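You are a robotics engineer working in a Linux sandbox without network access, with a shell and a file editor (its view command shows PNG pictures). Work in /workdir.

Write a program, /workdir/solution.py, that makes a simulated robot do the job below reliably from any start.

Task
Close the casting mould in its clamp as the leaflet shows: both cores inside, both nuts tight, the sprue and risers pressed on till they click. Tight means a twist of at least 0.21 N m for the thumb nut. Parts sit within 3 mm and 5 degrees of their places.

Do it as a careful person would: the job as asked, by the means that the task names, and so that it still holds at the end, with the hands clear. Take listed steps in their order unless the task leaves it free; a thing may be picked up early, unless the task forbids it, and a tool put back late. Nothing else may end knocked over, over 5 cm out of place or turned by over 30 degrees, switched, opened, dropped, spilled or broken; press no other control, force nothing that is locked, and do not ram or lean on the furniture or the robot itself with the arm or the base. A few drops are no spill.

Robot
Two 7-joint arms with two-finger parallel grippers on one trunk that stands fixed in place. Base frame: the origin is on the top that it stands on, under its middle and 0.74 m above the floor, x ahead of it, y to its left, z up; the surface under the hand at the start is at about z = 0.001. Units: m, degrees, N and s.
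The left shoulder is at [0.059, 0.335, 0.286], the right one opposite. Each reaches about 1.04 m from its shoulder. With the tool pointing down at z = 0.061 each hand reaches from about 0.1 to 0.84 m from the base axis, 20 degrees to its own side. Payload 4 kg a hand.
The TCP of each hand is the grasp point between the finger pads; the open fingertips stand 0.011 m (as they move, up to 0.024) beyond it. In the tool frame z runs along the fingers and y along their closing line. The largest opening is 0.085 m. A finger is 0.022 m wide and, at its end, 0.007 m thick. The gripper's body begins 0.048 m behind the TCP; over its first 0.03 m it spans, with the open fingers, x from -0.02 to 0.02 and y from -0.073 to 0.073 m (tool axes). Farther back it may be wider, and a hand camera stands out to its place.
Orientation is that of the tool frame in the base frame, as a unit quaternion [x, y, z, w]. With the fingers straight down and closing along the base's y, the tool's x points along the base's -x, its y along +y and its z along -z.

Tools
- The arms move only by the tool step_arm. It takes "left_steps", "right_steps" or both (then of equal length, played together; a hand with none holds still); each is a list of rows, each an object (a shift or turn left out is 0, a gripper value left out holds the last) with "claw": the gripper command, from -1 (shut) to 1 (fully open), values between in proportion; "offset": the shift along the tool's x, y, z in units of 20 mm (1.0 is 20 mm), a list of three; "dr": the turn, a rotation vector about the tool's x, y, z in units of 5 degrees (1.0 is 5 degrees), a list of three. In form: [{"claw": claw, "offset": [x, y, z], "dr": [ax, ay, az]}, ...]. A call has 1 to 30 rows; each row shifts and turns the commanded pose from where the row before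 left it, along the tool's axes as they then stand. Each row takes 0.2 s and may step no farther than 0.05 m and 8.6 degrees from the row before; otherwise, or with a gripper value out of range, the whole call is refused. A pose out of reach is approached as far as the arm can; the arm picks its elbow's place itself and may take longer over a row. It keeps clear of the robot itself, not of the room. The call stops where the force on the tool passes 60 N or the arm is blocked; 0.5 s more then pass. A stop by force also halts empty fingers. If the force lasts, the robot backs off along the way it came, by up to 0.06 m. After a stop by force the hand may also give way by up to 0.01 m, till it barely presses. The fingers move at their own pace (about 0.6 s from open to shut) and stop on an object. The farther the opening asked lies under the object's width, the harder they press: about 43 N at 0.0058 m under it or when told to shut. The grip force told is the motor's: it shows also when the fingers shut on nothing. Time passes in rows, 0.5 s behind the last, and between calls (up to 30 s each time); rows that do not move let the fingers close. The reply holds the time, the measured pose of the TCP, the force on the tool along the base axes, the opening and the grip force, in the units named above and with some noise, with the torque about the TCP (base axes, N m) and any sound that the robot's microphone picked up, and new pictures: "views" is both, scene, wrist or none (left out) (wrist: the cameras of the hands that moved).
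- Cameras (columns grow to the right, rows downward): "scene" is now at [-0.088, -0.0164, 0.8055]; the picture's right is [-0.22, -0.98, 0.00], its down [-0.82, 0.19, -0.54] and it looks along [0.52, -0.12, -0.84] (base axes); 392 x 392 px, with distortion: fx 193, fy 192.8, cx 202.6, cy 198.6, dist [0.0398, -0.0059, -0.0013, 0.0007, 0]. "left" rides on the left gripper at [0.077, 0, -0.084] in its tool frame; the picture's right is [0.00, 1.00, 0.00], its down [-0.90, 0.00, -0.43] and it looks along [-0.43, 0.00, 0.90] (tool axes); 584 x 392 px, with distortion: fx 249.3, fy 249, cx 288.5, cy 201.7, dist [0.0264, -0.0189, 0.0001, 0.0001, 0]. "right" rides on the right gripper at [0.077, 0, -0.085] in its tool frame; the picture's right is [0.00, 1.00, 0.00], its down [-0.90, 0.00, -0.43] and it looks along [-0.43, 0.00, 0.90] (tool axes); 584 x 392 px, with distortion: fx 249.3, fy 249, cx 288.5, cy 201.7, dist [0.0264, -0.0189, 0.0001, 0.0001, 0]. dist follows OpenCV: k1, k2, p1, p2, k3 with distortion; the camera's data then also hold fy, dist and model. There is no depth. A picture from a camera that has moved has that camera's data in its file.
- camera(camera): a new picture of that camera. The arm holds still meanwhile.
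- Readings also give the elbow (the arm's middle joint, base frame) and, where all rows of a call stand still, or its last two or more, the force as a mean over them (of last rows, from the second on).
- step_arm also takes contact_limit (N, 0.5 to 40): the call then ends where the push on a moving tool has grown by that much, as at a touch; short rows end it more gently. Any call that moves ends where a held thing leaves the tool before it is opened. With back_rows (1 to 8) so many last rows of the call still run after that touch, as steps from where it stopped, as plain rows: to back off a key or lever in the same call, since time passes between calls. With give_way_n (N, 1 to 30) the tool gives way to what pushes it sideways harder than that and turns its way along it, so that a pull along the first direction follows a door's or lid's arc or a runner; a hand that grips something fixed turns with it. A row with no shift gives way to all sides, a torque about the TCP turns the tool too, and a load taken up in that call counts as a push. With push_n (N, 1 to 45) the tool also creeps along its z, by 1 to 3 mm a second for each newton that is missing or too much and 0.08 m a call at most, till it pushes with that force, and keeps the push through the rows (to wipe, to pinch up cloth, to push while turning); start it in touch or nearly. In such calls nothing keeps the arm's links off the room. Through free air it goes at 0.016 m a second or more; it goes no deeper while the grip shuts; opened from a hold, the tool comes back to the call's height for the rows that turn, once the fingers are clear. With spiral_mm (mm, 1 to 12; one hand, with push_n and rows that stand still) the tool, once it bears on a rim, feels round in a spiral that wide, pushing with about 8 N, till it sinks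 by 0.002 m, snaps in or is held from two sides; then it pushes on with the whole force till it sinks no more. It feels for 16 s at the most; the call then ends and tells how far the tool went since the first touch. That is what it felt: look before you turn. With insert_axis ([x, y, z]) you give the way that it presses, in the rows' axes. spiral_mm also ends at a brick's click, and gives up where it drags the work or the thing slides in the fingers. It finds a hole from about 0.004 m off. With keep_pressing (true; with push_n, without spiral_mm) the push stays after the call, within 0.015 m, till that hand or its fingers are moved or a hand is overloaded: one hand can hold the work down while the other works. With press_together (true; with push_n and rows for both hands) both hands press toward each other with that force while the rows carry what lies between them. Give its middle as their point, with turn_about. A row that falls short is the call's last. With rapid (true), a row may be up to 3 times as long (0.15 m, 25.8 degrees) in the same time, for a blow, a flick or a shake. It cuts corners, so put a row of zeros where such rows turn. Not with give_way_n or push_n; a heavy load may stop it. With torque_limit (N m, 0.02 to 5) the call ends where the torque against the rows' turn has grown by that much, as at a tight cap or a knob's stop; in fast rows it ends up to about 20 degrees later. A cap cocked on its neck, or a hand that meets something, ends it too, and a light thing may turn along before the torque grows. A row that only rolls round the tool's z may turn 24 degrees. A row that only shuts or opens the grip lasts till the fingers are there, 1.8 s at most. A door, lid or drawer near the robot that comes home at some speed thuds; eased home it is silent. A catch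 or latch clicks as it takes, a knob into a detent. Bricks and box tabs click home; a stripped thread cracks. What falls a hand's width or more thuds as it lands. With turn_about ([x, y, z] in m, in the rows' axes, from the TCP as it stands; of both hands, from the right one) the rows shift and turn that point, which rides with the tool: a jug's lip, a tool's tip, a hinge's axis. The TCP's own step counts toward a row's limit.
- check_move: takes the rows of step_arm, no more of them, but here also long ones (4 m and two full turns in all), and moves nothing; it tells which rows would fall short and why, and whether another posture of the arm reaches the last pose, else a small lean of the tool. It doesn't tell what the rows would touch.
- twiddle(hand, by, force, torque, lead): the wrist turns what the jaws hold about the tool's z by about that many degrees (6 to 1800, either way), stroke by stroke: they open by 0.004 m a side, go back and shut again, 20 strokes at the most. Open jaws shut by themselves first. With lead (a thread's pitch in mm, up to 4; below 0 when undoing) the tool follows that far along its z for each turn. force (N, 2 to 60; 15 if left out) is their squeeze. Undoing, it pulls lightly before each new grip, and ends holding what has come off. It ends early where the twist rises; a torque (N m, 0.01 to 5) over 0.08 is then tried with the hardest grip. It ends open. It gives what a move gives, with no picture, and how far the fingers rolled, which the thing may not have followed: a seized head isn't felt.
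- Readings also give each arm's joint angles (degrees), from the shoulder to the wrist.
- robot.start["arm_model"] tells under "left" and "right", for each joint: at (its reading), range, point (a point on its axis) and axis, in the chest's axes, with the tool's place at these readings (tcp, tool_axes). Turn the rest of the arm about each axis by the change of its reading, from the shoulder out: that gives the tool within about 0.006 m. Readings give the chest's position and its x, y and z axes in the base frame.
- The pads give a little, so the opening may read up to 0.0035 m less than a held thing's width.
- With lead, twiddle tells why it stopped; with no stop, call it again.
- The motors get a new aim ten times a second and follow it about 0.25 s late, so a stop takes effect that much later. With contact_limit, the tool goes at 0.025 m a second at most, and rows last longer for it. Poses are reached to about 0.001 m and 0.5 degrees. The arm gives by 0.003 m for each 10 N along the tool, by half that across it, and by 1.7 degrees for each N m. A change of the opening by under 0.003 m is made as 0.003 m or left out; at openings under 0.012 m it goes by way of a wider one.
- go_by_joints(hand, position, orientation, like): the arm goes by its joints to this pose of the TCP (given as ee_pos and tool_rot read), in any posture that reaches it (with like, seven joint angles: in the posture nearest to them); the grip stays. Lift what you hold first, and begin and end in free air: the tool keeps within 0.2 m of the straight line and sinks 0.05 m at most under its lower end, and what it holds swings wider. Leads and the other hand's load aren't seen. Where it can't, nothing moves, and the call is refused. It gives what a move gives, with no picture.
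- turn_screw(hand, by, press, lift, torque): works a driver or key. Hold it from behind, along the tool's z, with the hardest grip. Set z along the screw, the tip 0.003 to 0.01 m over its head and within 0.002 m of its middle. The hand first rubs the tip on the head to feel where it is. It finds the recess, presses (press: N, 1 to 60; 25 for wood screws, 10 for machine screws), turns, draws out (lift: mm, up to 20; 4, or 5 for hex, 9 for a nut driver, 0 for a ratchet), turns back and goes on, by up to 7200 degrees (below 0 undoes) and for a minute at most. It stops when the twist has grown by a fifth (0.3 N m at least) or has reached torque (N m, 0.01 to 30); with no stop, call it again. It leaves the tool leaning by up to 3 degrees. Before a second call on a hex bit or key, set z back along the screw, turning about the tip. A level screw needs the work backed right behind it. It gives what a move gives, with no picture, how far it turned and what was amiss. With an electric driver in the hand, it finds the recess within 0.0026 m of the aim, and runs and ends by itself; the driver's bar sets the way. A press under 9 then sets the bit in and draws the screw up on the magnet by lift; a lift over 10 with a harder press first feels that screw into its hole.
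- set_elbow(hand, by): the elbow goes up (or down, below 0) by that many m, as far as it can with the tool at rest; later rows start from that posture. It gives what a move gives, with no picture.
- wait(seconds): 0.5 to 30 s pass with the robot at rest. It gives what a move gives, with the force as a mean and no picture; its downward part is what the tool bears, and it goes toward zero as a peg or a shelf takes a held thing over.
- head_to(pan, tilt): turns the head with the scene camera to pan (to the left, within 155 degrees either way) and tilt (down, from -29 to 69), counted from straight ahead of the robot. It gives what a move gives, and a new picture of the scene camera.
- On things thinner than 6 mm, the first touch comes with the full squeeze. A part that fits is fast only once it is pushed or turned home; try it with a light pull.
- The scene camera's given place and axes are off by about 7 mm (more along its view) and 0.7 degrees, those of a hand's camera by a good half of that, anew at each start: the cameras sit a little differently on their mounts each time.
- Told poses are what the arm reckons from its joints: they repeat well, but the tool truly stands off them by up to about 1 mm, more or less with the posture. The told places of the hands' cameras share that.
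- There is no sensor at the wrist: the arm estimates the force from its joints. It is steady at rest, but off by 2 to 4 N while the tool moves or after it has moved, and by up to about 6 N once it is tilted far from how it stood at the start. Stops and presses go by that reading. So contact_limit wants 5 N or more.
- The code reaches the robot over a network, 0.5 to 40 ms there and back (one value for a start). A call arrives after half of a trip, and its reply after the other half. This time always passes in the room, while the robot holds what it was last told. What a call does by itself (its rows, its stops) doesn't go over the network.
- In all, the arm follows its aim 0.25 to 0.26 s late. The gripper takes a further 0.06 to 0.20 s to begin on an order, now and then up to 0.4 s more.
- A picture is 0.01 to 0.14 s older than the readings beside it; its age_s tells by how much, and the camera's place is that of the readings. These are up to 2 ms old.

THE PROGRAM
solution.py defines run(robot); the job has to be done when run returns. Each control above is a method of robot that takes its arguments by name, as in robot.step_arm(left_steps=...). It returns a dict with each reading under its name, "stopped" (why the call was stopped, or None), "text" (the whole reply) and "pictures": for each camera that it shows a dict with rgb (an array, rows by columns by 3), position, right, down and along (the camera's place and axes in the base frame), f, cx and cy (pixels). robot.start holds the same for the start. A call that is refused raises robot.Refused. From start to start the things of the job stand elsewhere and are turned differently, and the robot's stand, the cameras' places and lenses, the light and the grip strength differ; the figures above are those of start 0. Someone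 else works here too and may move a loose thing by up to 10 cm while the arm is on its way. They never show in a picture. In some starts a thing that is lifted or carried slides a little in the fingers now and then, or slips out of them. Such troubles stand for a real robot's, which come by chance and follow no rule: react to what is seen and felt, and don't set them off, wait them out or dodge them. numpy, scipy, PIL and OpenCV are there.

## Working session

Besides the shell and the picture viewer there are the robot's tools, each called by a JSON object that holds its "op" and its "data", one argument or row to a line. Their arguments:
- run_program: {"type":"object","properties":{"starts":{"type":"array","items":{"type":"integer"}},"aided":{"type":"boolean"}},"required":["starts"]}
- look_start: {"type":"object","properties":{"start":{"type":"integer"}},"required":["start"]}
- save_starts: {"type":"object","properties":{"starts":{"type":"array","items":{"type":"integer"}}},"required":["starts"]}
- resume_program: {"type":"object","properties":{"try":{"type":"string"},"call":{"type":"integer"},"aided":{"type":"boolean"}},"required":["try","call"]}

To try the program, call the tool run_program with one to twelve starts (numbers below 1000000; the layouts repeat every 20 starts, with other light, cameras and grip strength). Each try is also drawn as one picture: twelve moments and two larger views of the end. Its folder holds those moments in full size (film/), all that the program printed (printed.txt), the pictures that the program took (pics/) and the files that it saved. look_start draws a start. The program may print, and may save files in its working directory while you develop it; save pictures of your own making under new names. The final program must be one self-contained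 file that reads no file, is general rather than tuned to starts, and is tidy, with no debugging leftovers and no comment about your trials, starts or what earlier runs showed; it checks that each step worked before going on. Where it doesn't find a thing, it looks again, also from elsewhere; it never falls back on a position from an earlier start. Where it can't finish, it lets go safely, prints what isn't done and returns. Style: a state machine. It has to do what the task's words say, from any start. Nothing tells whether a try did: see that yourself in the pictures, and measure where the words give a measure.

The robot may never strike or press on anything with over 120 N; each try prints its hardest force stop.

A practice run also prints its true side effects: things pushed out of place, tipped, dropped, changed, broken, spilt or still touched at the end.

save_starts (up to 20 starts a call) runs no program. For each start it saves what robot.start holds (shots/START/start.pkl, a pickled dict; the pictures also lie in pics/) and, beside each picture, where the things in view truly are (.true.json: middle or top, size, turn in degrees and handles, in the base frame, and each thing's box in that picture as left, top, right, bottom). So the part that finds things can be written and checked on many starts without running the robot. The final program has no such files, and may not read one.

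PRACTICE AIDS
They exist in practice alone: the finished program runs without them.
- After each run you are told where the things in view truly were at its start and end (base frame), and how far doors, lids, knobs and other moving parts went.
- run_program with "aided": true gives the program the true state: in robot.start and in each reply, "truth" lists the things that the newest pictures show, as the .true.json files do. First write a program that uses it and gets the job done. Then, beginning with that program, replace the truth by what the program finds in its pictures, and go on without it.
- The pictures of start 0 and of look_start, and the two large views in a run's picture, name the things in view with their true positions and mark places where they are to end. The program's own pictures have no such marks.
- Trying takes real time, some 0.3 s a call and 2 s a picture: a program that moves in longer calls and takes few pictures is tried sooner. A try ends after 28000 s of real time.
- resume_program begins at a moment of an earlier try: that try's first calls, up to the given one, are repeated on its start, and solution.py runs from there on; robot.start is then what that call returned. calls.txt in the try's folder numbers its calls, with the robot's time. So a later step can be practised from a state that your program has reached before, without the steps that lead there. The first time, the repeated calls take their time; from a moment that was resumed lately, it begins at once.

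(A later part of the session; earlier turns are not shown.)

```bash
cd /workdir; cat dev/s30_view.py dev/s35_find.py
```

```text
# ---------------------------------------------------------------- pictures and edge fitting

class View:
    """A picture from a hand's camera, which rides on the tool at the mount, or else where it is told to."""

    def __init__(self, picture, tool, opening, mount=None, gains=(1, 1, 1)):
        self.rgb = np.asarray(picture["rgb"])
        balanced = np.minimum(self.rgb * np.array(gains), 255 * min(gains))
        self.smooth = cv2.GaussianBlur(balanced.astype(np.float32), (0, 0), 0.7)
        self.focal = np.array([picture["f"], picture.get("fy", picture["f"])])
        self.centre = np.array([picture["cx"], picture["cy"]])
        self.dist = np.array(picture.get("dist", np.zeros(5)), float)
        if mount is None:
            u, _, v = np.linalg.svd(np.c_[picture["right"], picture["down"], picture["along"]])
            told = frame(picture["position"])
            told[:3, :3] = u @ v
            mount = inv(tool) @ told
        self.tool, self.mount, self.camera = tool, mount, tool @ mount
        self.covers = [(fingers(opening), tool)]

    @property
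    def eye(self):
        return self.camera[:3, 3]

    def pixels(self, local):
        """Pixels of points given in the camera's frame."""
        depth = np.maximum(local[..., 2], 1e-3)
        x, y = (local[..., 0] / depth).clip(-2, 2), (local[..., 1] / depth).clip(-2, 2)
        k1, k2, p1, p2, k3 = self.dist
        r2 = x * x + y * y
        radial = 1 + r2 * (k1 + r2 * (k2 + r2 * k3))
        bent = np.stack([x * radial + 2 * p1 * x * y + p2 * (r2 + 2 * x * x),
                         y * radial + p1 * (r2 + 2 * y * y) + 2 * p2 * x * y], -1)
        return bent * self.focal + self.centre

    def project(self, points):
        return self.pixels(apply(inv(self.camera), points))

    def inside(self, pixels, border=6):
        size = np.array(self.rgb.shape[1::-1])
        return ((pixels >= border) & (pixels <= size - 1 - border)).all(-1)

    def shows(self, points, covers=()):
        """Which points lie in the picture and behind neither the fingers nor the covers."""
        local = apply(inv(self.camera), points)
        shown = self.inside(self.pixels(local)) & (local[:, 2] > 0.02)
        for shape, pose in [*self.covers, *covers]:
            back = inv(pose)
            shown &= ~shape.hides(apply(back, points), apply(back, self.eye), 0.8 * MM)
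        return shown

    def colours(self, pixels):
        """The picture sampled at an array of pixels; black outside it."""
        flat = np.resize(pixels.astype(np.float32), (pixels.size // 2000 + 1, 1000, 2))
        found = cv2.remap(self.smooth, flat, None, cv2.INTER_LINEAR).reshape(-1, 3)
        return found[:pixels.size // 2].reshape(*pixels.shape[:-1], 3)

    def edges_near(self, pixels, normals, reach):
        """For each pixel, the offset along its normal of the likeliest edge, and its strength."""
        offsets = np.arange(-reach - 1.5, reach + 1.6, 0.5)
        lines = pixels[:, None] + offsets[:, None] * normals[:, None]
        sideways = (normals[:, ::-1] * [1, -1])[:, None]
        profile = sum(self.colours(lines + k * sideways) for k in (-1, 0, 1)) / 3
        slope = np.linalg.norm(profile[:, 2:] - profile[:, :-2], axis=2)
        before, here, after = slope[:, :-2], slope[:, 1:-1], slope[:, 2:]
        peaks = np.where((here >= before) & (here > after), here, 0)
        best = np.argmax(np.sqrt(peaks) * np.exp(-0.5 * (offsets[2:-2] / reach) ** 2), axis=1)
        a, b, c = (part[np.arange(len(best)), best] for part in (before, here, after))
        fine = 0.25 * (a - c) / np.minimum(a - 2 * b + c, -1e-6)
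        return offsets[2:-2][best] + fine.clip(-0.25, 0.25), peaks[np.arange(len(best)), best]


class Sighting:
    """The edges that one view shows of one shape near an assumed pose."""

    def __init__(self, view, shape, pose, camera, covers, reach):
        local = inv(camera) @ pose
        index = shape.seen_from(inv(local)[:3, 3])
        index = index[view.shows(apply(view.camera @ local, shape.samples[index, :3]), covers)]
        points, tangents = shape.samples[index, :3], shape.samples[index, 3:6]
        pixels = view.pixels(apply(local, points))
        along = view.pixels(apply(local, points + tangents * MM)) - pixels
        self.view, self.index = view, index
        self.normals = unit(along[:, ::-1] * [1, -1])
        self.found, self.weights = pixels, np.zeros(len(index))
        if len(index):
            offsets, strength = view.edges_near(pixels, self.normals, reach)
            self.found = pixels + offsets[:, None] * self.normals
            self.weights = np.clip((strength - 2) / 10, 0, 1)

    def misses(self, shape, pose, camera):
        pixels = self.view.pixels(apply(inv(camera) @ pose, shape.samples[self.index, :3]))
        return ((pixels - self.found) * self.normals).sum(1)


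def fit(model, spread, reaches=(5, 3, 2, 1.5), covers=()):
    """Adjust parameters, from zero, until the model's edges lie on the pictured ones.

    model(x) lists (view, shape, pose, camera); spread is how far each parameter may be off.
    Returns the parameters and the share of the expected edges that were met.
    """
    spread = np.array(spread, float)
    x, support = np.zeros(len(spread)), 0.0
    for reach in reaches:
        sightings = [Sighting(*item, covers, reach) for item in model(x * spread)]
        weights = np.concatenate([s.weights for s in sightings])
        if len(weights) < 8:
            return x * spread, 0.0

        def misses(at):
            return np.concatenate([s.misses(*item[1:]) for s, item in zip(sightings, model(at * spread))])

        miss = misses(x)
        slopes = np.array([(misses(x + step) - miss) / 1e-3 for step in np.eye(len(x)) * 1e-3]).T
        for scale in np.array([0.8, 0.5, 0.3, 0.3]) * reach:
            trust = weights / (1 + (miss / scale) ** 2) ** 2
            step = -np.linalg.solve(slopes.T * trust @ slopes + np.eye(len(x)), slopes.T @ (trust * miss) + x)
            x, miss = x + step, miss + slopes @ step
        support = float(np.mean(np.minimum(2 * weights, 1) * (np.abs(miss) < 1)))
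    return x * spread, support


# ---------------------------------------------------------------- finding things

# Ranges of log(red / green) and log(blue / green), and the least log(brightness) of a lit face.
COLOURS = {
    "green": [((-0.45, -0.14), (-0.33, -0.05), 3.0)],
    "white": [((-0.08, 0.18), (-0.25, 0.10), 5.05)],
    "blue": [((-0.60, -0.06), (0.06, 0.55), 4.8)],
    "pink": [((0.25, 1.30), (-0.08, 0.35), 4.0)],
    "red": [((0.50, 2.50), (-0.60, 0.00), 3.5)],
    "tan": [((0.12, 0.50), (-0.90, -0.25), 4.3)],
    "yellow": [((0.05, 0.70), (-3.00, -0.55), 2.8)],
    "brass": [((0.05, 0.70), (-3.00, -0.50), 3.5), ((-0.05, 0.15), (-1.00, -0.12), 5.25)],
}
MAT_COLOUR = np.array([78.0, 99.0, 79.0])
CELL = 3 * MM
GAP = 0.02    # between the mat and those of the other kits
REACH = 0.12  # how far round an unclear place a part is looked for
SURE = 0.45  # the support from which a part counts as being there


def white_balance(view, place):
    """Gains for red, green and blue that give the mat round the place its proper colour."""
    points = grid(-0.1, 0.1, -0.15, 0.15, 8 * MM) + [*place[:2], 0]
    logs = np.log(MAT_COLOUR / view.colours(view.project(points[view.shows(points)])).clip(1))
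    casts = logs - logs.mean(1, keepdims=True)
    alike = (np.linalg.norm(casts[:, None] - casts, axis=2) < 0.05) & (np.linalg.norm(casts, axis=1) < 0.3)
    return np.exp(np.median(logs[alike[alike.sum(1).argmax()]], axis=0)) if alike.any() else np.ones(3)


def tint(colours, name, lit=False):
    """How well each colour goes by the name, from 0 to 1; unless lit, it may lie in shade."""
    red, green, blue = np.moveaxis(np.log(colours + 8), -1, 0)
    best = 0
    for reds, blues, brightness in COLOURS[name]:
        dark = (brightness - (0 if lit else 1.1) - (red + green + blue) / 3) / 0.3
        off = [np.maximum(low - ratio, ratio - high) / 0.08
               for ratio, (low, high) in ((red - green, reds), (blue - green, blues))]
        best = np.maximum(best, (1 - np.maximum(dark, np.maximum(*off))).clip(0, 1))
    return best


@dataclass(eq=False)
class Thing:
    """A part at a pose, and how well the pictures bear that out, from 0 to 1."""
    part: Part
    pose: np.ndarray
    score: float = 0.0     # strict: tells the part from other things
    support: float = 0.0   # lenient about shade: tells whether a known part is still there

    @property
    def middle(self):
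        return apply(self.pose, [0, 0, self.part.height / 2])

    @property
    def upright(self):
        return lean(self.pose) < 45

    @property
    def lying(self):
        return 45 <= lean(self.pose) < 135

    @property
    def askew(self):
        """Whether it is far from all its ways to rest."""
        return min(abs(lean(self.pose) - pitch) for pitch in self.part.pitches) > 15 or abs(self.pose[2, 1]) > 0.26

    @property
    def aloft(self):
        return self.altitude > 5 * MM

    @property
    def altitude(self):
        """How far its lowest point is over the table."""
        return float(self.corners[:, 2].min() - TABLE)

    @property
    def corners(self):
        return apply(self.pose, np.vstack(self.part.shape.hulls))

    @property
    def ways_up(self):
        """Itself and, if its part may rest upside down, itself turned over."""
        over = Thing(self.part, self.pose @ frame(UP * self.part.height, pitch=180))
        return [self, over] if 180 in self.part.pitches else [self]


def bodies(things, but=None):
    return [(thing.part.shape, thing.pose) for thing in things if thing is not but]


def resting(part, pose):
    """The pose moved so that the part rests on z = 0 with its middle over the origin."""
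    thing = Thing(part, pose)
    return shifted(pose, -np.r_[thing.middle[:2], thing.corners[:, 2].min()])


def rests(part):
    """The part's ways to rest, each as its poses all the way round."""
    for pitch in part.pitches:
        lying = pitch % 180 != 0
        step = np.degrees(5 * MM / np.linalg.norm(np.ptp(part.shape.skin, axis=0)))
        yaws = np.arange(0, 360 if lying else part.period or 1, step)
        yield np.array([frame(yaw=yaw) @ resting(part, frame(pitch=pitch)) for yaw in yaws])


def outline_match(view, part, poses, reach, count=None, covers=None):
    """For each pose, how much of the outline has the part's colour within and another without."""
    samples = part.shape.samples[(part.shape.samples[:, 6:9] != part.shape.samples[:, 9:12]).any(1)]
    if count:
        samples = samples[::len(samples) // count + 1]
    local = inv(view.camera) @ poses
    turn, shift = local[:, :3, :3], local[:, :3, 3]
    eyes = -np.einsum("nji,nj->ni", turn, shift)
    front_a, front_b = (eyes @ samples[:, k:k + 3].T > (samples[:, k:k + 3] * samples[:, :3]).sum(1) for k in (6, 9))
    which, index = np.nonzero(front_a != front_b)
    points, tangents, outward = samples[index, :3], samples[index, 3:6], samples[index, 6:9] + samples[index, 9:12]
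    across = unit(np.cross(tangents, points - eyes[which]))
    across *= reach * np.sign((across * outward).sum(1, keepdims=True))
    inner, outer = (view.pixels(np.einsum("nij,nj->ni", turn[which], points + side * across) + shift[which])
                    for side in (-1, 1))
    within, without = view.colours(inner), view.colours(outer)
    contrast = np.linalg.norm(np.log((within + 8) / (without + 8)), axis=1) / 0.3
    good = tint(within, part.colour) * contrast.clip(0, 1) * (1 - 0.4 * tint(without, part.colour, lit=True))
    shown = view.inside(outer, 0)
    if covers is not None:
        shown &= view.shows(apply(poses[0], points + across), [*covers, (part.shape, poses[0])])
    counted = np.maximum(np.bincount(which, shown, len(poses)), 0.5 * np.bincount(which, minlength=len(poses)))
    return np.bincount(which, good * shown, len(poses)) / counted.clip(1)


def hole_match(view, part, poses):
    """For each pose, how much darker than their surroundings the uppermost holes are; nan without any."""
    holes = np.array(part.holes) * MM
    spots = holes[:, None] + np.c_[np.vstack([[0, 0], circle(22 * MM, sides=4)]), np.zeros(5)]
    points = np.einsum("nij,hkj->nhki", poses[:, :3, :3], spots) + poses[:, None, None, :3, 3]
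    light = np.log(view.colours(view.project(points)).sum(-1) + 24)
    dark = ((light[..., 1:].min(-1) - light[..., 0]) / 0.3).clip(0, 1)
    uppermost = poses[:, 2, 2, None] * np.sign(holes[:, 2] - part.height / 2) > 0.5
    return (dark * uppermost).sum(1) / np.where(uppermost.any(1), uppermost.sum(1), np.nan)


def likeness(views, part, poses, reach, count=None, covers=None):
    """The outline match together with the part's holes, which show even on a ground of its own colour."""
    outline = np.mean([outline_match(view, part, poses, reach, count, covers) for view in views], axis=0)
    if not part.holes:
        return outline
    holes = np.mean([hole_match(view, part, poses) for view in views], axis=0)
    return np.where(np.isnan(holes), 0.9 * outline, outline + np.where(holes > outline, 0.5, 0.25) * (holes - outline))


def judge(views, thing, support, covers):
    """Score a fitted thing by its edges and colour, in the views that show enough of it."""
    part, strict, lenient = thing.part, [], []
    points = apply(thing.pose, part.shape.skin[::len(part.shape.skin) // 300 + 1])
    points = thing.middle + 0.85 * (points - thing.middle)
    for view in views:
        shown = view.shows(points, covers)
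        if shown.mean() > 0.3:
            share = tint(view.colours(view.project(points[shown])), part.colour).mean()
            strict.append(min(1, share / 0.9) * likeness([view], part, thing.pose[None], 2 * MM, covers=covers)[0])
            lenient.append(min(1, share / 0.3))
    if 2 * len(strict) < len(views):
        return replace(thing, score=0.0, support=0.0)
    plain = part is LOWER and not thing.upright  # a plain face fits the part whichever way up it is
    sunk = max(0, -thing.altitude / MM - 1.5)
    return replace(thing, score=float(support * np.mean(strict) * (1 - 0.2 * plain) - 0.1 * sunk),
                   support=float(support * min(lenient)))


def refine(views, thing, spread, covers=(), reaches=(3, 2, 1.5)):
    """Fit the thing; spread is how far it may be off: sideways, in height (mm), in tilt, in yaw."""
    pivot = frame(thing.middle)
    rest = inv(pivot) @ thing.pose
    side, height, tilt, yaw = spread
    x, support = fit(lambda x: [(view, thing.part.shape, pivot @ nudge(x) @ rest, view.camera) for view in views],
                     [side * MM, side * MM, height * MM, tilt, tilt, yaw], reaches, covers)
    return judge(views, Thing(thing.part, pivot @ nudge(x) @ rest), support, covers)


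def grid(x0, x1, y0, y1, step):
    """Points on the table."""
    x, y = np.meshgrid(np.arange(x0, x1, step), np.arange(y0, y1, step), indexing="ij")
    return np.c_[x.ravel(), y.ravel(), np.full(x.size, TABLE)]


def sharpest(views, thing, turns):
    """The thing turned, and then shifted a little, to where its outline fits most sharply."""
    def best(poses):
        return Thing(thing.part, poses[likeness(views, thing.part, np.array(poses), MM).argmax()])

    turned = best([shifted(pose, thing.middle - Thing(thing.part, pose).middle) for pose in turns])
    return best([shifted(turned.pose, [x * MM, y * MM, 0]) for x, y in product(range(-3, 4), repeat=2)])


def search(views, part, places, covers=()):
    """The likeliest sightings of the part resting at any of the places."""
    found = []
    for poses in rests(part):
        rest = Thing(part, poses[0])
        ring = np.c_[circle(0.7 * min(part.width, np.ptp(rest.corners[:, 0])), sides=6), np.full(6, 2 * rest.middle[2])]
        ring[:, 2] -= part.width / 4 * rest.lying
        near = places[np.any([tint(view.colours(view.project(places[:, None] + ring)), part.colour, lit=True).mean(1) > 0.4
                              for view in views], axis=0)]
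        tried = np.repeat(poses[None], len(near), 0)
        tried[:, :, :3, 3] += near[:, None]
        tried = tried.reshape(-1, 4, 4)
        for count, keep in ((20, 15000), (100, 2000)):
            if len(tried) > keep:
                batches = np.array_split(tried, len(tried) // 5000 + 1)
                scores = np.concatenate([likeness(views, part, some, 3 * MM, count) for some in batches])
                tried = tried[np.argsort(-scores)[:keep]]
        scores = likeness(views, part, tried, 2.2 * MM) if len(tried) else np.zeros(1)
        for _ in range(5):
            if scores.max() < 0.3:
                break
            best = Thing(part, tried[scores.argmax()])
            thing = refine(views, best, (2, 0.7, 0.3, 5), covers, (4, 2, 1.5))
            if 0.1 < thing.support < 0.85:
                other = refine(views, sharpest(views, thing, poses), (2, 0.7, 0.3, 5), covers)
                thing = max(thing, other, key=lambda each: each.score)
            found.append(thing)
            middles = tried[:, :3, 3] + tried[:, :3, 2] * part.height / 2
            scores[np.linalg.norm(middles - best.middle, axis=1) < 0.8 * part.width] = 0
    return found


def carve(views, part, corner, size, covers):
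    """Which cells of a block have the part's colour in all views that show them, two at least."""
    points = corner + np.moveaxis(np.indices(size), 0, -1) * CELL
    coloured = np.array([tint(view.colours(view.project(points)), part.colour) > 0.5 for view in views])
    filled = coloured.sum(0) >= 2
    shown = np.array([view.shows(points[filled], covers) for view in views])
    filled[filled] = (coloured[:, filled] | ~shown).all(0) & (shown.sum(0) >= 2)
    return filled


def search_anyhow(views, part, place, covers):
    """Sightings of the part near the place, however it is tilted or propped up.

    Random poses within the cells of its colour are bred for how well they fit.
    """
    corner, size = np.r_[place[:2] - REACH, TABLE - CELL], np.array([2 * REACH / CELL, 2 * REACH / CELL, 42], int)
    filled = carve(views, part, corner, size, covers)
    if not filled.any():
        return []
    body = 0.8 * (part.shape.skin[::len(part.shape.skin) // 30 + 1] - UP * part.height / 2)
    chance, count, most_lean = np.random.default_rng(0), 120000, min(max(part.pitches) + 45, 180)
    middles = corner + chance.choice(np.argwhere(filled), count) * CELL
    turns = Rotation.from_euler("ZYZ", chance.uniform(0, [360, most_lean, 360], (count, 3)), degrees=True)
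    for spread in (1, 1, 0.7, 0.7, 0.5, 0.5, 0.35, 0.25, 0.15):
        poses = np.tile(np.eye(4), (len(middles), 1, 1))
        poses[:, :3, :3] = turns.as_matrix()
        poses[:, :3, 3] = middles - poses[:, :3, 2] * part.height / 2
        cells = np.round((body @ poses[:, :3, :3].transpose(0, 2, 1) + middles[:, None] - corner) / CELL)
        fill = filled[tuple(np.moveaxis(cells.astype(int).clip(0, size - 1), -1, 0))].mean(1)
        fill *= poses[:, 2, 2] >= np.cos(np.radians(most_lean))
        hopeful = np.argsort(-fill)[:30000]
        looks = np.concatenate([likeness(views, part, poses[some], (1 + 2 * spread) * MM, 60)
                                for some in np.array_split(hopeful, 10)])
        ranked, broods = hopeful[np.argsort(-0.2 * fill[hopeful] - looks * np.minimum(3 * fill[hopeful], 1))], []
        while len(ranked) and len(broods) < 4:
            akin = np.linalg.norm(middles[ranked] - middles[ranked[0]], axis=1) < 0.7 * part.girth
            broods.append(ranked[akin][:40])
            ranked = ranked[~akin]
        parents = np.repeat(np.concatenate(broods), 40)
        noise = chance.normal(0, spread, (len(parents), 6)) * (np.arange(len(parents)) % 40 > 0)[:, None]
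        middles = middles[parents] + noise[:, :3] * 3 * MM
        turns = Rotation.from_rotvec(noise[:, 3:] * 4 * MM / np.abs(body).max()) * turns[parents]
    found = [refine(views, thing, (2, 3, 8, 6), covers, (5, 4, 3, 2, 1.5))
             for brood in broods for thing in Thing(part, poses[brood[0]]).ways_up]
    return [replace(thing, pose=squared_up(part, thing.pose)) for thing in found]


def squared_up(part, pose):
    """Of the poses that look alike, the one whose y is most nearly level, as in the part's ways to rest."""
    if part.period < 90:
        return frame(pose[:3, 3], heading(pose, 2), lean(pose))
    return min((pose @ turn for turn in part.symmetries), key=lambda each: each[2, 0])


def distinct(things):
    """The things, best first, without those that take up a better one's room."""
    kept = []
    for thing in sorted(things, key=lambda thing: -thing.score):
        if all(np.linalg.norm((thing.middle - other.middle)[:2]) > (thing.part.girth + other.part.girth) / 2
               for other in kept):
            kept.append(thing)
    return kept


def fit_held(view, part, held, spread, covers, reaches=(3, 2, 1.5)):
    """Fit a held part's pose in the tool frame; spread is in mm and degrees along the tool's axes."""
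    def pose(x):
        return slid(held, part, x)

    spread = np.array(spread) * [MM, MM, MM, 1, 1, 1]
    return pose(fit(lambda x: [(view, part.shape, view.tool @ pose(x), view.camera)], spread, reaches, covers)[0])


def slid(held, part, x):
    """A held pose after a shift and a turn between the pads."""
    pads = frame([0, 0, fingertip(part.width) - 6 * MM])
    return pads @ nudge(x) @ inv(pads) @ held


def follow_slide(view, part, held, down, covers):
    """The pose of a held part that may have slid the way down (in the tool frame) or swung."""
    def merit(pose):
        """Mainly the edges that run across the picture tell of a slide."""
        seen = Sighting(view, part.shape, view.tool @ pose, view.camera, covers, 2)
        met = np.minimum(2 * seen.weights, 1) * (np.abs(seen.misses(part.shape, view.tool @ pose, view.camera)) < 1.2)
        across = seen.normals[:, 1] ** 2 + 0.1
        return met @ across / max(across.sum(), 25)

    depth = fingertip(part.width) - Thing(part, held).corners[:, 2].min()
    step = np.degrees(4 * MM / np.ptp(part.shape.skin, axis=0).max())
    turns = step * np.arange(-int(24 / step), int(24 / step) + 1)
    slides = np.array([np.r_[down * far, 0, turn, 0] for far in np.arange(-3, 19) * MM for turn in turns
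                       if far <= 0 or far * down[2] < depth - 1.5 * MM])
    starts = np.array([slid(held, part, x) for x in slides])
    tolls = 4 * np.linalg.norm(slides[:, :3], axis=1) + 0.02 * np.abs(slides[:, 4]) + 0.04 * slides.any(1)
    outlines = 0.4 * outline_match(view, part, view.tool @ starts, 1.5 * MM) - tolls
    tried = np.flatnonzero((slides[:, 4] == 0) | (outlines > np.sort(outlines)[-25]))
    best = max(tried, key=lambda index: outlines[index] + merit(starts[index]))
    if not slides[best].any():
        return fit_held(view, part, held, [0.05, 0.05, 0.5, 0.05, 0.1, 0.05], covers)
    swing = step / 3 if slides[best, 4] else 0.3
    return fit_held(view, part, starts[best], [0.15, 0.1, 0.8, 0.1, swing, 0.1], covers)


def find_mat(view, centre):
    """The edges (near, far, right, left) of the green mat round the centre, in the centre's frame."""
    step = 4 * MM
    points = grid(-0.3, 0.3, -0.4, 0.4, step)
    green = tint(view.colours(view.project(apply(centre, points * [1, 1, 0]))), "green") > 0.6
    patch = cv2.morphologyEx(green.reshape(len(np.unique(points[:, 0])), -1).astype(np.uint8),
                             cv2.MORPH_OPEN, np.ones((3, 3), np.uint8))
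    labels = cv2.connectedComponents(patch)[1].ravel()
    around = labels[(np.linalg.norm(points[:, :2], axis=1) < 0.11) & (labels > 0)]
    if not len(around):
        return None
    inside = points[labels == np.bincount(around).argmax()]
    return np.percentile(inside[:, :2], [0.5, 99.5], axis=0).T.ravel() + np.array([-1, 1, -1, 1]) * step / 2


def fit_mount(views, clamp):
    """From views all round the clamp: the camera's pose on the tool, and the clamp's pose."""
    mount = np.eye(4)

    def moved(x):
        return clamp @ nudge([x[6], x[7], 0, 0, 0, x[8]])

    for shape, reaches in ((PLATE, (32, 24, 18, 12, 8, 5, 3)), (CLAMP.shape, (3, 2, 1.5))):
        x, support = fit(lambda x: [(view, shape, moved(x), view.camera @ mount @ nudge(x)) for view in views],
                         [4 * MM] * 3 + [0.4] * 3 + [5 * MM, 5 * MM, 3], reaches)
        mount, clamp = mount @ nudge(x), moved(x)
    return views[0].mount @ mount, clamp, support


def seen_again(views, thing, covers):
    """The thing as the last view shows it, together with the earlier ones if they agree."""
    there = refine(views[-1:], thing, (2, 0.5, 0.05, 3), covers, (5, 3, 1.5))
    level, free = (refine(views, there, spread, covers) for spread in ((1, 1, 0.05, 2), (2, 2, 6, 2)))
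    best = free if free.support > level.support + 0.1 else level
    return best if best.support > 0.75 * there.support else replace(there, score=0.75 * there.score)


def seen_at(views, thing, covers):
    """The thing as the views show it at or very near its pose."""
    return refine(views, thing, (1.5, 1.5, 1.0, 2), covers, (4, 2, 1.5))


def sits(seen, seated):
    """Whether a sighting agrees with a seated part, well within what the job allows."""
    period = seated.part.period if seated.part.period >= 90 else 1
    return (np.linalg.norm(seen.middle - seated.middle) < 2.3 * MM and lean(seen.pose) < 3.5
            and abs(wrap(heading(seen.pose) - heading(seated.pose), period)) < 4)
```

```bash
cd /workdir/runs; for s in 57 58 60 62; do echo "=== $s"; cat 028_start$s/printed.txt | head -40; done; ls 028_start57 | head -30
```

```text
=== 57
97 INJECT lower mould half [212. 163.  95.]
97 carry: the lower mould half is not between the fingers
485 choose: no way to take the lower mould half
503 choose: no way to take the lower mould half
539 choose: no way to take the lower mould half
566 choose: no way to take the lower mould half
594 choose: no way to take the lower mould half
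634 choose: no way to take the lower mould half
659 choose: no way to take the lower mould half
685 choose: no way to take the lower mould half
723 choose: no way to take the lower mould half
750 choose: no way to take the lower mould half
775 choose: no way to take the lower mould half
794 Not done: lower mould half not fitted; core not fitted; core not fitted; up
=== 58
95 INJECT lower mould half [389.  46.  54.]
95 carry: the lower mould half is not between the fingers
112 choose: no way to take the lower mould half
138 choose: no way to take the lower mould half
172 choose: no way to take the lower mould half
199 choose: no way to take the lower mould half
224 choose: no way to take the lower mould half
257 choose: no way to take the lower mould half
281 choose: no way to take the lower mould half
308 choose: no way to take the lower mould half
342 choose: no way to take the lower mould half
369 choose: no way to take the lower mould half
396 choose: no way to take the lower mould half
415 Not done: lower mould half not fitted; core not fitted; core not fitted; up
=== 60
100 INJECT lower mould half [338.  -6.  34.]
100 carry: the lower mould half is not between the fingers
165 INJECT core [338.   6.  46.]
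165 carry: the core is not between the fingers
220 carry: the right arm fell short of its goal (None)
248 insert: the core did not go into its seat
353 INJECT core [195. -43.  18.]
353 carry: the core is not between the fingers
489 INJECT upper mould half [346.  14.  96.]
489 carry: the upper mould half is not between the fingers
545 choose: no way to take the upper mould half
696 INJECT clamp bar [339.  -5. 100.]
696 carry: the clamp bar is not between the fingers
712 choose: no way to take the clamp bar
738 choose: no way to take the clamp bar
774 choose: no way to take the clamp bar
800 choose: no way to take the clamp bar
826 choose: no way to take the clamp bar
859 choose: no way to take the clamp bar
887 choose: no way to take the clamp bar
914 choose: no way to take the clamp bar
951 choose: no way to take the clamp bar
980 choose: no way to take the clamp bar
1008 choose: no way to take the clamp bar
1028 Not done: clamp bar not fitted; thumb nut not fitted; thumb nut not fitted;
=== 62
96 INJECT lower mould half [324.  18.  95.]
96 carry: the lower mould half is not between the fingers
113 choose: no way to take the lower mould half
142 choose: no way to take the lower mould half
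177 choose: no way to take the lower mould half
204 choose: no way to take the lower mould half
229 choose: no way to take the lower mould half
262 choose: no way to take the lower mould half
290 choose: no way to take the lower mould half
318 choose: no way to take the lower mould half
354 choose: no way to take the lower mould half
382 choose: no way to take the lower mould half
409 choose: no way to take the lower mould half
430 Not done: lower mould half not fitted; core not fitted; core not fitted; up
calls.txt
film
film.png
log.txt
pics
printed.txt
solution.py
state_00059.5.pkl
state_00099.2.pkl
state_00489.1.pkl
state_00522.0.pkl
state_00550.5.pkl
state_00577.7.pkl
state_00616.1.pkl
state_00643.3.pkl
state_00668.9.pkl
state_00705.9.pkl
state_00733.7.pkl
state_00759.3.pkl
v000_find_clamp_l.pkl
v001_find_clamp_l.pkl
v002_calibrate_l.pkl
v003_calibrate_l.pkl
v004_calibrate_l.pkl
v005_calibrate_l.pkl
v006_calibrate_r.pkl
v007_calibrate_r.pkl
v008_calibrate_r.pkl
v009_calibrate_r.pkl
v010_survey_r.pkl
```

```bash
cd /workdir/runs; grep -v "^ *[0-9.]* *fit" 028_start57/log.txt | sed -n '12,140p' | cut -c1-190
```

```text
  84.9     plan r cost 53 op 64 tw 103>216 tilt 0 seat cpu 0.1
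  84.9 approach r lower mould half
  90.6 grasp r lower mould half
  92.3       {'contact_limit': 9} [158.5 187.5 31.5] y-177.4 l177.6 F [0.0, -1.6, 2.1] T [0.29, -0.12, 0.04] op 0.064 0.1  
  93.7     held [ 0.76  0.36 30.47] change [0.13 0.36 0.12] [-0.   -0.11 -0.07] v013 TRUE-est [-0.08 -0.48  0.22] tilt 2
  96.9       {} [210.3 162.6 125.8] y-155.5 l177.9 F [-0.4, 0.3, -0.5] T [0.04, -0.11, -0.01] op 0.0572 0.1 thud heard: thud
  96.9 !! heard thud grasp
  96.9 !! INJECT lower mould half [212. 163.  95.]
  96.9 !! carry: the lower mould half is not between the fingers
  96.9 recover r lower mould half
  99.2 inspect r lower mould half
 111.6     -> choose cpu 8.7
 111.6 choose r lower mould half
 111.6     plan r cost 270 op 85 tw 180>302 tilt 0 [401.4 212.6 26.0] y-90.0 l180.0 cpu 0.5
 111.6 approach r lower mould half
 127.2 grasp r lower mould half
 129.2       {'contact_limit': 9} [182.5 159.1 16.5] y-104.2 l179.8 F [-1.4, 0.5, 2.3] T [0.01, -0.28, -0.04] op 0.0853 0.1  
 130.6     held [-0.66 -0.42 -7.22] change [-0.45 -0.41 -0.08] [-0.03 -0.03  0.08] v018 TRUE-est [0.51 0.26 1.58] tilt 180
 130.6 carry r lower mould half
 136.2 set_down r lower mould half
 136.2     slide [-0.65 -0.43 -7.36] change [ 0.02 -0.01 -0.14] [-0.01 -0.02  0.  ] v019 TRUE-est [-0.93  0.35  0.94] tilt 180
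 140.8       {'contact_limit': 7} [400.4 213.0 17.8] y-0.1 l179.6 F [-0.5, -0.2, 1.2] T [0.05, -0.14, 0.12] op 0.0764 36.6  
 141.7 examine r lower mould half
 147.2     target lower 0.88 [400.7 213.2 24.6] y-90.0 l179.9 cpu 2.1 v020 TRUE-est [ 0.28 -0.23  1.36] tilt 180
 147.2 choose r lower mould half
 147.2     plan r cost 182 op 64 tw 212>212 tilt 0 [401.4 212.6 26.0] y-90.0 l180.0 cpu 0.6
 147.2 approach r lower mould half
 153.9 grasp r lower mould half
 155.9       {'contact_limit': 9} [400.7 213.4 26.2] y-90.2 l180.0 F [-1.6, -0.5, 1.7] T [0.12, -0.29, -0.03] op 0.0645 0.1  
 157.5     held [-0.39  0.36  1.79] change [-0.61  0.36 -0.05] [-0.   -0.09  0.04] v022 TRUE-est [ 0.38 -0.49  1.09] tilt 180
 157.5 carry r lower mould half
 159.7 set_down r lower mould half
 159.7     slide [-0.39  0.37  1.63] change [-0.    0.01 -0.17] [ 0.   -0.02  0.  ] v023 TRUE-est [ 0.   -0.49  0.73] tilt 180
 164.2       {'contact_limit': 7} [401.5 213.0 26.7] y-90.1 l179.8 F [-0.8, -2.2, -0.2] T [0.3, -0.03, 0.06] op 0.0481 37.1  
 165.2 examine r lower mould half
 168.6     target lower 0.86 [401.5 212.7 24.4] y-89.9 l179.9 cpu 2.0 v024 
 168.6 choose r lower mould half
 168.6     plan r cost 182 op 64 tw 212>212 tilt 0 [401.4 212.6 26.0] y-90.0 l180.0 cpu 0.5
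 168.6 approach r lower mould half
 175.0 grasp r lower mould half
 176.9       {'contact_limit': 9} [402.2 212.8 26.1] y-90.2 l179.6 F [-0.8, -0.3, 1.3] T [0.02, -0.27, 0.04] op 0.064 0.1  
 178.6     held [-0.42  0.38  1.95] change [-0.37  0.38 -0.03] [-0.   -0.16  0.03] v026 TRUE-est [ 0.15 -0.2   1.15] tilt 180
 178.6 carry r lower mould half
 180.8 set_down r lower mould half
 180.8     slide [-0.4   0.39  1.89] change [ 0.02  0.   -0.06] [-0.   -0.07  0.  ] v027 TRUE-est [-0.05 -0.33  0.59] tilt 179
 185.3       {'contact_limit': 7} [401.6 212.8 27.2] y-90.2 l179.7 F [-0.8, -0.9, 0.9] T [0.15, -0.29, 0.07] op 0.0481 36.5  
 186.2 examine r lower mould half
 189.4     target lower 0.87 [401.7 212.4 24.4] y-90.0 l179.9 cpu 1.6 v028 TRUE-est [ 0.29 -0.43  1.55] tilt 180
 189.4 choose r lower mould half
 189.4     plan r cost 182 op 64 tw 212>212 tilt 0 [401.4 212.6 26.0] y-90.0 l180.0 cpu 0.4
 189.4 approach r lower mould half
 193.9 grasp r lower mould half
 196.0       {'contact_limit': 9} [401.7 213.3 26.0] y-90.0 l179.8 F [-0.6, 0.9, 2.2] T [-0.07, -0.13, 0.08] op 0.064 0.0  
 197.6     held [-0.76  0.4   1.87] change [-0.27  0.4   0.02] [-0.   -0.05  0.12] v030 TRUE-est [-0.16 -0.17  1.48] tilt 180
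 197.6 carry r lower mould half
 199.8 set_down r lower mould half
 199.8     slide [-0.76  0.4   1.46] change [ 0.    0.01 -0.41] [ 0.   -0.02 -0.  ] v031 TRUE-est [-0.67  0.04  0.46] tilt 180
 204.3       {'contact_limit': 7} [401.0 213.9 26.8] y-90.0 l179.7 F [-0.4, -0.4, 2.8] T [0.1, -0.09, 0.11] op 0.0481 36.6  
 205.3 examine r lower mould half
 208.6     target lower 0.88 [401.1 213.0 24.6] y-90.1 l179.9 cpu 2.1 v032 
 208.6 choose r lower mould half
 208.6     plan r cost 182 op 64 tw 212>212 tilt 0 [401.4 212.6 26.0] y-90.0 l180.0 cpu 0.6
 208.6 approach r lower mould half
 216.5 grasp r lower mould half
 218.4       {'contact_limit': 9} [401.9 213.0 25.3] y-90.2 l180.0 F [-1.0, -0.2, 1.8] T [-0.11, -0.23, 0.0] op 0.064 0.2  
 220.1     held [-0.53  0.39  1.27] change [ 0.11  0.39 -0.06] [ 0.   -0.08  0.03] v034 TRUE-est [-0.04 -0.07  1.27] tilt 180
 220.1 carry r lower mould half
 222.3 set_down r lower mould half
 222.3     slide [-0.52  0.39  1.09] change [ 0.01 -0.01 -0.18] [ 0.   -0.01 -0.01] v035 TRUE-est [-0.73 -0.16  0.49] tilt 180
 226.8       {'contact_limit': 7} [400.5 213.1 26.8] y-90.2 l180.0 F [-1.3, -0.8, -0.2] T [0.06, -0.25, 0.12] op 0.0475 37.4  
 227.7 examine r lower mould half
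 231.1     target lower 0.88 [400.6 212.9 24.6] y-89.9 l179.9 cpu 1.5 v036 
 231.1 choose r lower mould half
 231.1     plan r cost 182 op 64 tw 212>212 tilt 0 [401.4 212.6 26.0] y-90.0 l180.0 cpu 0.4
 231.1 approach r lower mould half
 237.2 grasp r lower mould half
 239.2       {'contact_limit': 9} [400.5 213.2 25.9] y-89.9 l179.9 F [-2.3, -1.0, 2.3] T [0.13, -0.46, 0.14] op 0.064 0.0  
 240.8     held [-0.54  0.38  1.79] change [-0.22  0.38  0.02] [ 0.   -0.04  0.07] v038 TRUE-est [ 0.17 -0.67  1.39] tilt 180
 240.8 carry r lower mould half
 243.0 set_down r lower mould half
 243.0     slide [-0.54  0.39  1.37] change [-0.    0.   -0.42] [ 0.   -0.02 -0.  ] v039 TRUE-est [-0.12 -0.17  0.47] tilt 179
 246.1       {'contact_limit': 7} [401.1 212.6 26.8] y-89.8 l179.8 F [-2.2, -0.5, 1.9] T [0.06, -0.28, 0.08] op 0.0481 37.7  
 247.1 examine r lower mould half
 250.4     target lower 0.86 [401.4 212.1 24.4] y-89.9 l179.9 cpu 1.6 v040 
 250.4 choose r lower mould half
 250.4     plan r cost 182 op 64 tw 212>212 tilt 0 [401.4 212.6 26.0] y-90.0 l180.0 cpu 0.4
 250.4 approach r lower mould half
 254.8 grasp r lower mould half
 256.9       {'contact_limit': 9} [400.8 212.5 25.1] y-89.5 l179.9 F [-1.0, -0.3, 2.0] T [0.05, -0.24, 0.05] op 0.064 0.1  
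 258.5     held [-0.07  0.4   1.03] change [0.29 0.4  0.05] [-0.   -0.09  0.16] v042 TRUE-est [-0.34 -0.4   1.43] tilt 180
 258.5 carry r lower mould half
 260.7 set_down r lower mould half
 260.7     slide [-0.06  0.4   0.94] change [ 0.01  0.   -0.09] [-0.   -0.04  0.  ] v043 TRUE-est [-0.45 -0.19  1.14] tilt 180
 263.9       {'contact_limit': 7} [401.3 212.6 25.6] y-89.8 l179.9 F [-1.2, -0.3, 0.9] T [0.08, -0.26, 0.06] op 0.0481 37.5  
 264.8 examine r lower mould half
 268.4     target lower 0.88 [401.2 212.8 24.7] y-90.1 l179.9 cpu 1.9 v044 TRUE-est [-0.19 -0.79  1.29] tilt 180
 268.4 choose r lower mould half
 268.4     plan r cost 182 op 64 tw 212>212 tilt 0 [401.4 212.6 26.0] y-90.0 l180.0 cpu 0.6
 268.4 approach r lower mould half
 274.9 grasp r lower mould half
 276.9       {'contact_limit': 9} [401.4 212.6 26.1] y-89.8 l179.7 F [0.8, 0.3, 1.0] T [0.05, 0.11, 0.08] op 0.064 0.1  
 278.5     held [-0.01  0.4   1.79] change [ 0.02  0.4  -0.04] [-0.   -0.09  0.09] v046 TRUE-est [-0.51  0.23  1.29] tilt 180
 278.5 carry r lower mould half
 280.7 set_down r lower mould half
 280.7     slide [-0.01  0.4   1.6 ] change [ 0.    0.   -0.19] [ 0.   -0.02 -0.  ] v047 TRUE-est [-0.55 -0.59  1.2 ] tilt 180
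 283.9       {'contact_limit': 7} [401.5 212.8 26.9] y-90.0 l179.9 F [-1.0, -1.0, 0.8] T [0.16, -0.3, -0.03] op 0.0481 37.0  
 284.9 examine r lower mould half
 288.4     target lower 0.87 [401.4 212.8 24.5] y-90.1 l179.9 cpu 2.3 v048 
 288.4 choose r lower mould half
 288.4     plan r cost 182 op 64 tw 212>212 tilt 0 [401.4 212.6 26.0] y-90.0 l180.0 cpu 0.6
 288.4 approach r lower mould half
 293.6 grasp r lower mould half
 295.8       {'contact_limit': 9} [401.2 212.7 25.3] y-90.2 l179.6 F [-0.5, -1.6, 0.8] T [0.25, -0.21, -0.07] op 0.064 0.1  
 297.4     held [-0.06  0.39  1.39] change [-0.3   0.39  0.02] [ 0.   -0.04  0.06] v050 TRUE-est [-0.58 -0.46  1.49] tilt 180
 297.4 carry r lower mould half
 299.6 set_down r lower mould half
 299.6     slide [-0.06  0.4   0.87] change [ 0.    0.01 -0.51] [ 0.   -0.03  0.  ] v051 TRUE-est [-0.52 -0.13  1.17] tilt 179
 302.8       {'contact_limit': 7} [400.9 212.8 26.5] y-89.8 l179.7 F [-0.7, -0.3, 1.0] T [0.05, -0.2, 0.02] op 0.0481 37.2  
 303.8 examine r lower mould half
 307.3     target lower 0.87 [401.1 213.1 24.4] y-89.7 l179.9 cpu 2.2 v052 TRUE-est [-0.15 -0.09  1.57] tilt 180
 307.3 choose r lower mould half
 307.3     plan r cost 182 op 64 tw 212>212 tilt 0 [401.4 212.6 26.0] y-90.0 l180.0 cpu 0.6
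 307.3 approach r lower mould half
 312.4 grasp r lower mould half
 314.6       {'contact_limit': 9} [400.9 213.3 24.7] y-89.5 l179.6 F [-0.7, -3.5, 1.3] T [0.44, -0.1, 0.09] op 0.064 0.0  
 316.3     held [0.1  0.44 0.53] change [-0.2   0.45 -0.02] [-0.01 -0.17  0.03] v054 TRUE-est [-0.28  0.2   1.13] tilt 180
 316.3 carry r lower mould half
 318.4 set_down r lower mould half
 318.4     slide [0.13 0.45 0.52] change [ 0.03  0.   -0.01] [-0.   -0.07 -0.  ] v055 TRUE-est [-0.7   0.17  1.22] tilt 179
```

```bash
cd /workdir; cat dev/tplan.py; cat dev/lib.py; cat dev/ed.py; cat dev/show.py; grep -n "loose\|mat " runs/028_start57/log.txt | head -5 | cut -c1-400
```

```text
import sys,glob,time,json,pickle
exec(''.join(open(f).read() for f in sorted(glob.glob('/workdir/dev/s[0-9]*.py'))))
NAMES={'lower mould half':LOWER,'window core':CORE,'upper mould half':UPPER,'clamp bar':BAR,'thumb nut':NUT,'vent riser':RISER,'pouring sprue':SPRUE}
import os
FLIP=int(os.environ.get('FLIP',1))
def truth_pose(t):
    part=NAMES[t['name']]
    pitch=min(part.pitches,key=lambda p:abs(p-t['tilt'])) if part not in (RISER,SPRUE) else part.pitches[1]
    yaw=t['yaw']+(180 if part is SPRUE else 0)+180*FLIP*(part is RISER)
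    return part,shifted(frame(yaw=yaw+(180 if part is RISER else 0)*1)@resting(part,frame(pitch=pitch)),[*t['centre'][:2],TABLE])
def load(s):
    T={}
    for c in ['scene','left','right']:
        for t in json.load(open(f'/workdir/shots/{s}/pics/000_{c}.true.json'))['things']: T[(t['name'],tuple(t['centre']))]=t
    st=pickle.load(open(f'/workdir/shots/{s}/start.pkl','rb'))
    REF={'mould leaflet':(0.592,-0.005),'model coal wagon':(0.368,0.325),'loft floor':(0.393,-0.346),'model railway signal':(0.443,0.349),'sluice gate':(0.298,-0.326),'scenic mill base':(0.323,-0.631),'scenic river base':(0.343,0.635)}
    t=sorted([t for t in T.values() if t['name'] in REF],key=lambda t:t['name']=='mould leaflet')[0]
    leaf=np.array(t['centre'][:2])-REF[t['name']]+REF['mould leaflet']
    arms=[Arm(None,st,n) for n in ('left','right')]
    for a in arms: put(a,a.rest)
    b=Bench(arms,frame([leaf[0]-0.254,leaf[1],TABLE],90),np.array([-166,154,-238,238])*MM)
    b.loose=[Thing(*truth_pose(t)) for t in T.values() if t['name'] in NAMES]
    return b
def put(a,pose):
    a.readings[a.name+'_ee_pos']=pose[:3,3].copy(); a.readings[a.name+'_tool_rot']=Rotation.from_matrix(pose[:3,:3]).as_quat()
def play(s):
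    b=load(s); arm=b.arms[1]; out=[]; t0=time.process_time()
    for step in STEPS[1:]:
        seat=b.built[step.base].pose@frame(np.array(step.seat)*MM)
        things=[t for t in b.loose if t.part is step.part]; line=''
        if things:
            thing=things[0]
            for _ in range(5):
                put(arm,tool_pose(apply(b.centre,[-0.02,0,0.32]),180))
                m=next(b.plan(thing,seat,arm),None)
                if not m: line+=' NONE(%.0f,%.0f)'%(*thing.middle[:2]*1e3,); break
                if m.arm is not arm: put(arm,arm.rest); arm=m.arm
                kind='S' if m.into_seat else 'U' if abs(lean(m.goal)-lean(thing.pose))>45 else 'R%.0f/%.0f'%(m.width*1e3,180-lean(thing.pose@m.grasp))
                line+=' %s%s:%.0f'%(arm.name[0],kind,m.cost)
                if m.into_seat: break
                thing.pose=m.goal
            b.loose.remove(thing)
        b.built.append(Thing(step.part,seat)); out.append(step.part.name[:2]+line)
    print(s,' |'.join(out),'cpu %.0f'%(time.process_time()-t0),flush=True)
if __name__=='__main__':
    for s in sys.argv[1:]: play(int(s))
import sys,glob,time,pickle
sys.path.insert(0,'/workdir/dev')
exec(''.join(open(f).read() for f in sorted(glob.glob('/workdir/dev/s[0-9]*.py'))))
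import show
show.View=View
from mont import mont
np.set_printoptions(precision=2,suppress=True,linewidth=200)
P={p.name:p for p in (CLAMP,LOWER,CORE,UPPER,BAR,NUT,SPRUE,RISER)}
TN={'lower mould half':LOWER,'window core':CORE,'upper mould half':UPPER,'clamp bar':BAR,'thumb nut':NUT,'vent riser':RISER,'pouring sprue':SPRUE}
@lru_cache(None)
def oldgains(d,arm):
    fs=sorted(glob.glob(d+'/v*_find_clamp_%s.pkl'%arm))
    if not fs: return np.ones(3)
    v=show.loadv(fs[0]); b=pickle.load(open(fs[0],'rb'))['built']
    return white_balance(v,b[0][1][:3,3] if b else [.33,0])
def lv(pat):
    f=glob.glob('/workdir/runs/'+pat+'*')[0]; d=pickle.load(open(f,'rb')); v=show.loadv(f,None if 'gains' in d else oldgains(f.rsplit('/',1)[0],f[-5]))
    v.built=[Thing(P[n],p) for n,p in d['built']]; v.truth=d['truth']; v.opening=d['opening']; return v
def ps(t): return '%s %.2f/%.2f %s y%.0f l%.1f'%(t.part.name[:5],t.score,t.support,t.middle*1e3,heading(t.pose),lean(t.pose))
def sub(f,a,b,n=1):
    s=open(f).read(); assert s.count(a)>=1,(f,a); open(f,'w').write(s.replace(a,b,n))
def between(f,a,b,new):
    s=open(f).read(); i=s.index(a); j=s.index(b,i) if b else len(s); open(f,'w').write(s[:i]+new+s[j:])
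import pickle,sys,glob
sys.path.insert(0,'/workdir/dev')
exec(''.join(open(f'/workdir/dev/{f}.py').read() for f in ('s10_geom','s20_parts','s30_view')))
from mont import mont
PARTS={p.name:p for p in (CLAMP,LOWER,CORE,UPPER,BAR,NUT,SPRUE,RISER)}
def loadv(f,gains=None):
    d=pickle.load(open(f,'rb')); t=d['camera']
    v=View(dict(rgb=d['rgb'],f=d['focal'][0],fy=d['focal'][1],cx=d['centre'][0],cy=d['centre'][1],dist=d['dist'],right=t[:3,0],down=t[:3,1],along=t[:3,2],position=t[:3,3]),d['tool'],d.get('opening',0.05),None,d.get('gains',(1,1,1)) if gains is None else gains)
    v.camera=d['camera']; v.items=d['items']; v.name=f.split('/')[-1][:-4]; return v
def overlay(v,items,size=380,pad=14,full=False,marks=True):
    P=[]
    for n,pose in items:
        sh=PARTS[n].shape; P.append(v.project(apply(pose,sh.samples[sh.seen_from(apply(inv(pose),v.eye)),:3])))
    if full or not P: x0,y0,x1,y1=0,0,*v.rgb.shape[1::-1]
    else:
        x0,y0=np.maximum(P[0].min(0)-pad,0).astype(int);x1,y1=(P[0].max(0)+pad).astype(int)
    im=v.rgb[y0:y1,x0:x1,::-1]
    if im.size==0: return np.zeros((size,size,3),np.uint8)
    s=size/max(im.shape[:2]); im=cv2.resize(im,None,fx=s,fy=s,interpolation=cv2.INTER_CUBIC)
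    if marks:
      for i,px in enumerate(P):
        for p in px[::1 if s>2 else 2]: cv2.circle(im,tuple(np.round(((p-[x0,y0]+.5)*s-.5)*16).astype(int)),10,(255,255,0) if i==0 else (0,255,0),-1,cv2.LINE_AA,4)
    im=cv2.rotate(im,cv2.ROTATE_180); cv2.putText(im,getattr(v,'name',''),(3,14),0,0.45,(0,255,255),1); return im
if __name__=='__main__':
    import argparse
    a=argparse.ArgumentParser();a.add_argument('f',nargs='+');a.add_argument('-o',default='/workdir/a.png');a.add_argument('-c',type=int,default=4);a.add_argument('-s',type=int,default=340);a.add_argument('-p',type=int,default=20);a.add_argument('-F',action='store_true');a.add_argument('-n',action='store_true')
    a=a.parse_args(); vs=[loadv(f) for f in a.f]
    mont([overlay(v,v.items,a.s,a.p,a.F,not a.n) for v in vs],a.o,a.c,rot=False)
6:  25.8     mat [-166.  154. -238.  238.]
11:  66.1     loose thumb 0.95 (300 -107) l0, thumb 0.95 (446 28) l0, upper 0.91 (171 76) l0, riser 0.90 (438 98) l94, sprue 0.87 (411 -80) l90, core 0.85 (408 -165) l0, core 0.85 (259 162) l0, riser 0.73 (255 53) l94, lower 0.64 (159 189) l0, clamp 0.58 (170 -111) l0, core 0.34 (314 -27) l90, core 0.29 (368 121) l0, core 0.27 (311 116) l90, riser 0.25 (195 184) l94 cpu 14.7 v010
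```

```bash
cd /workdir; python3 dev/show.py runs/028_start57/v020*.pkl runs/028_start58/v01[5-7]*.pkl runs/028_start62/v01[5-7]*.pkl $(ls runs/028_start60/v*inspect*.pkl | tail -2) -c 3 -s 480 -F
```

```text
(no output)
```

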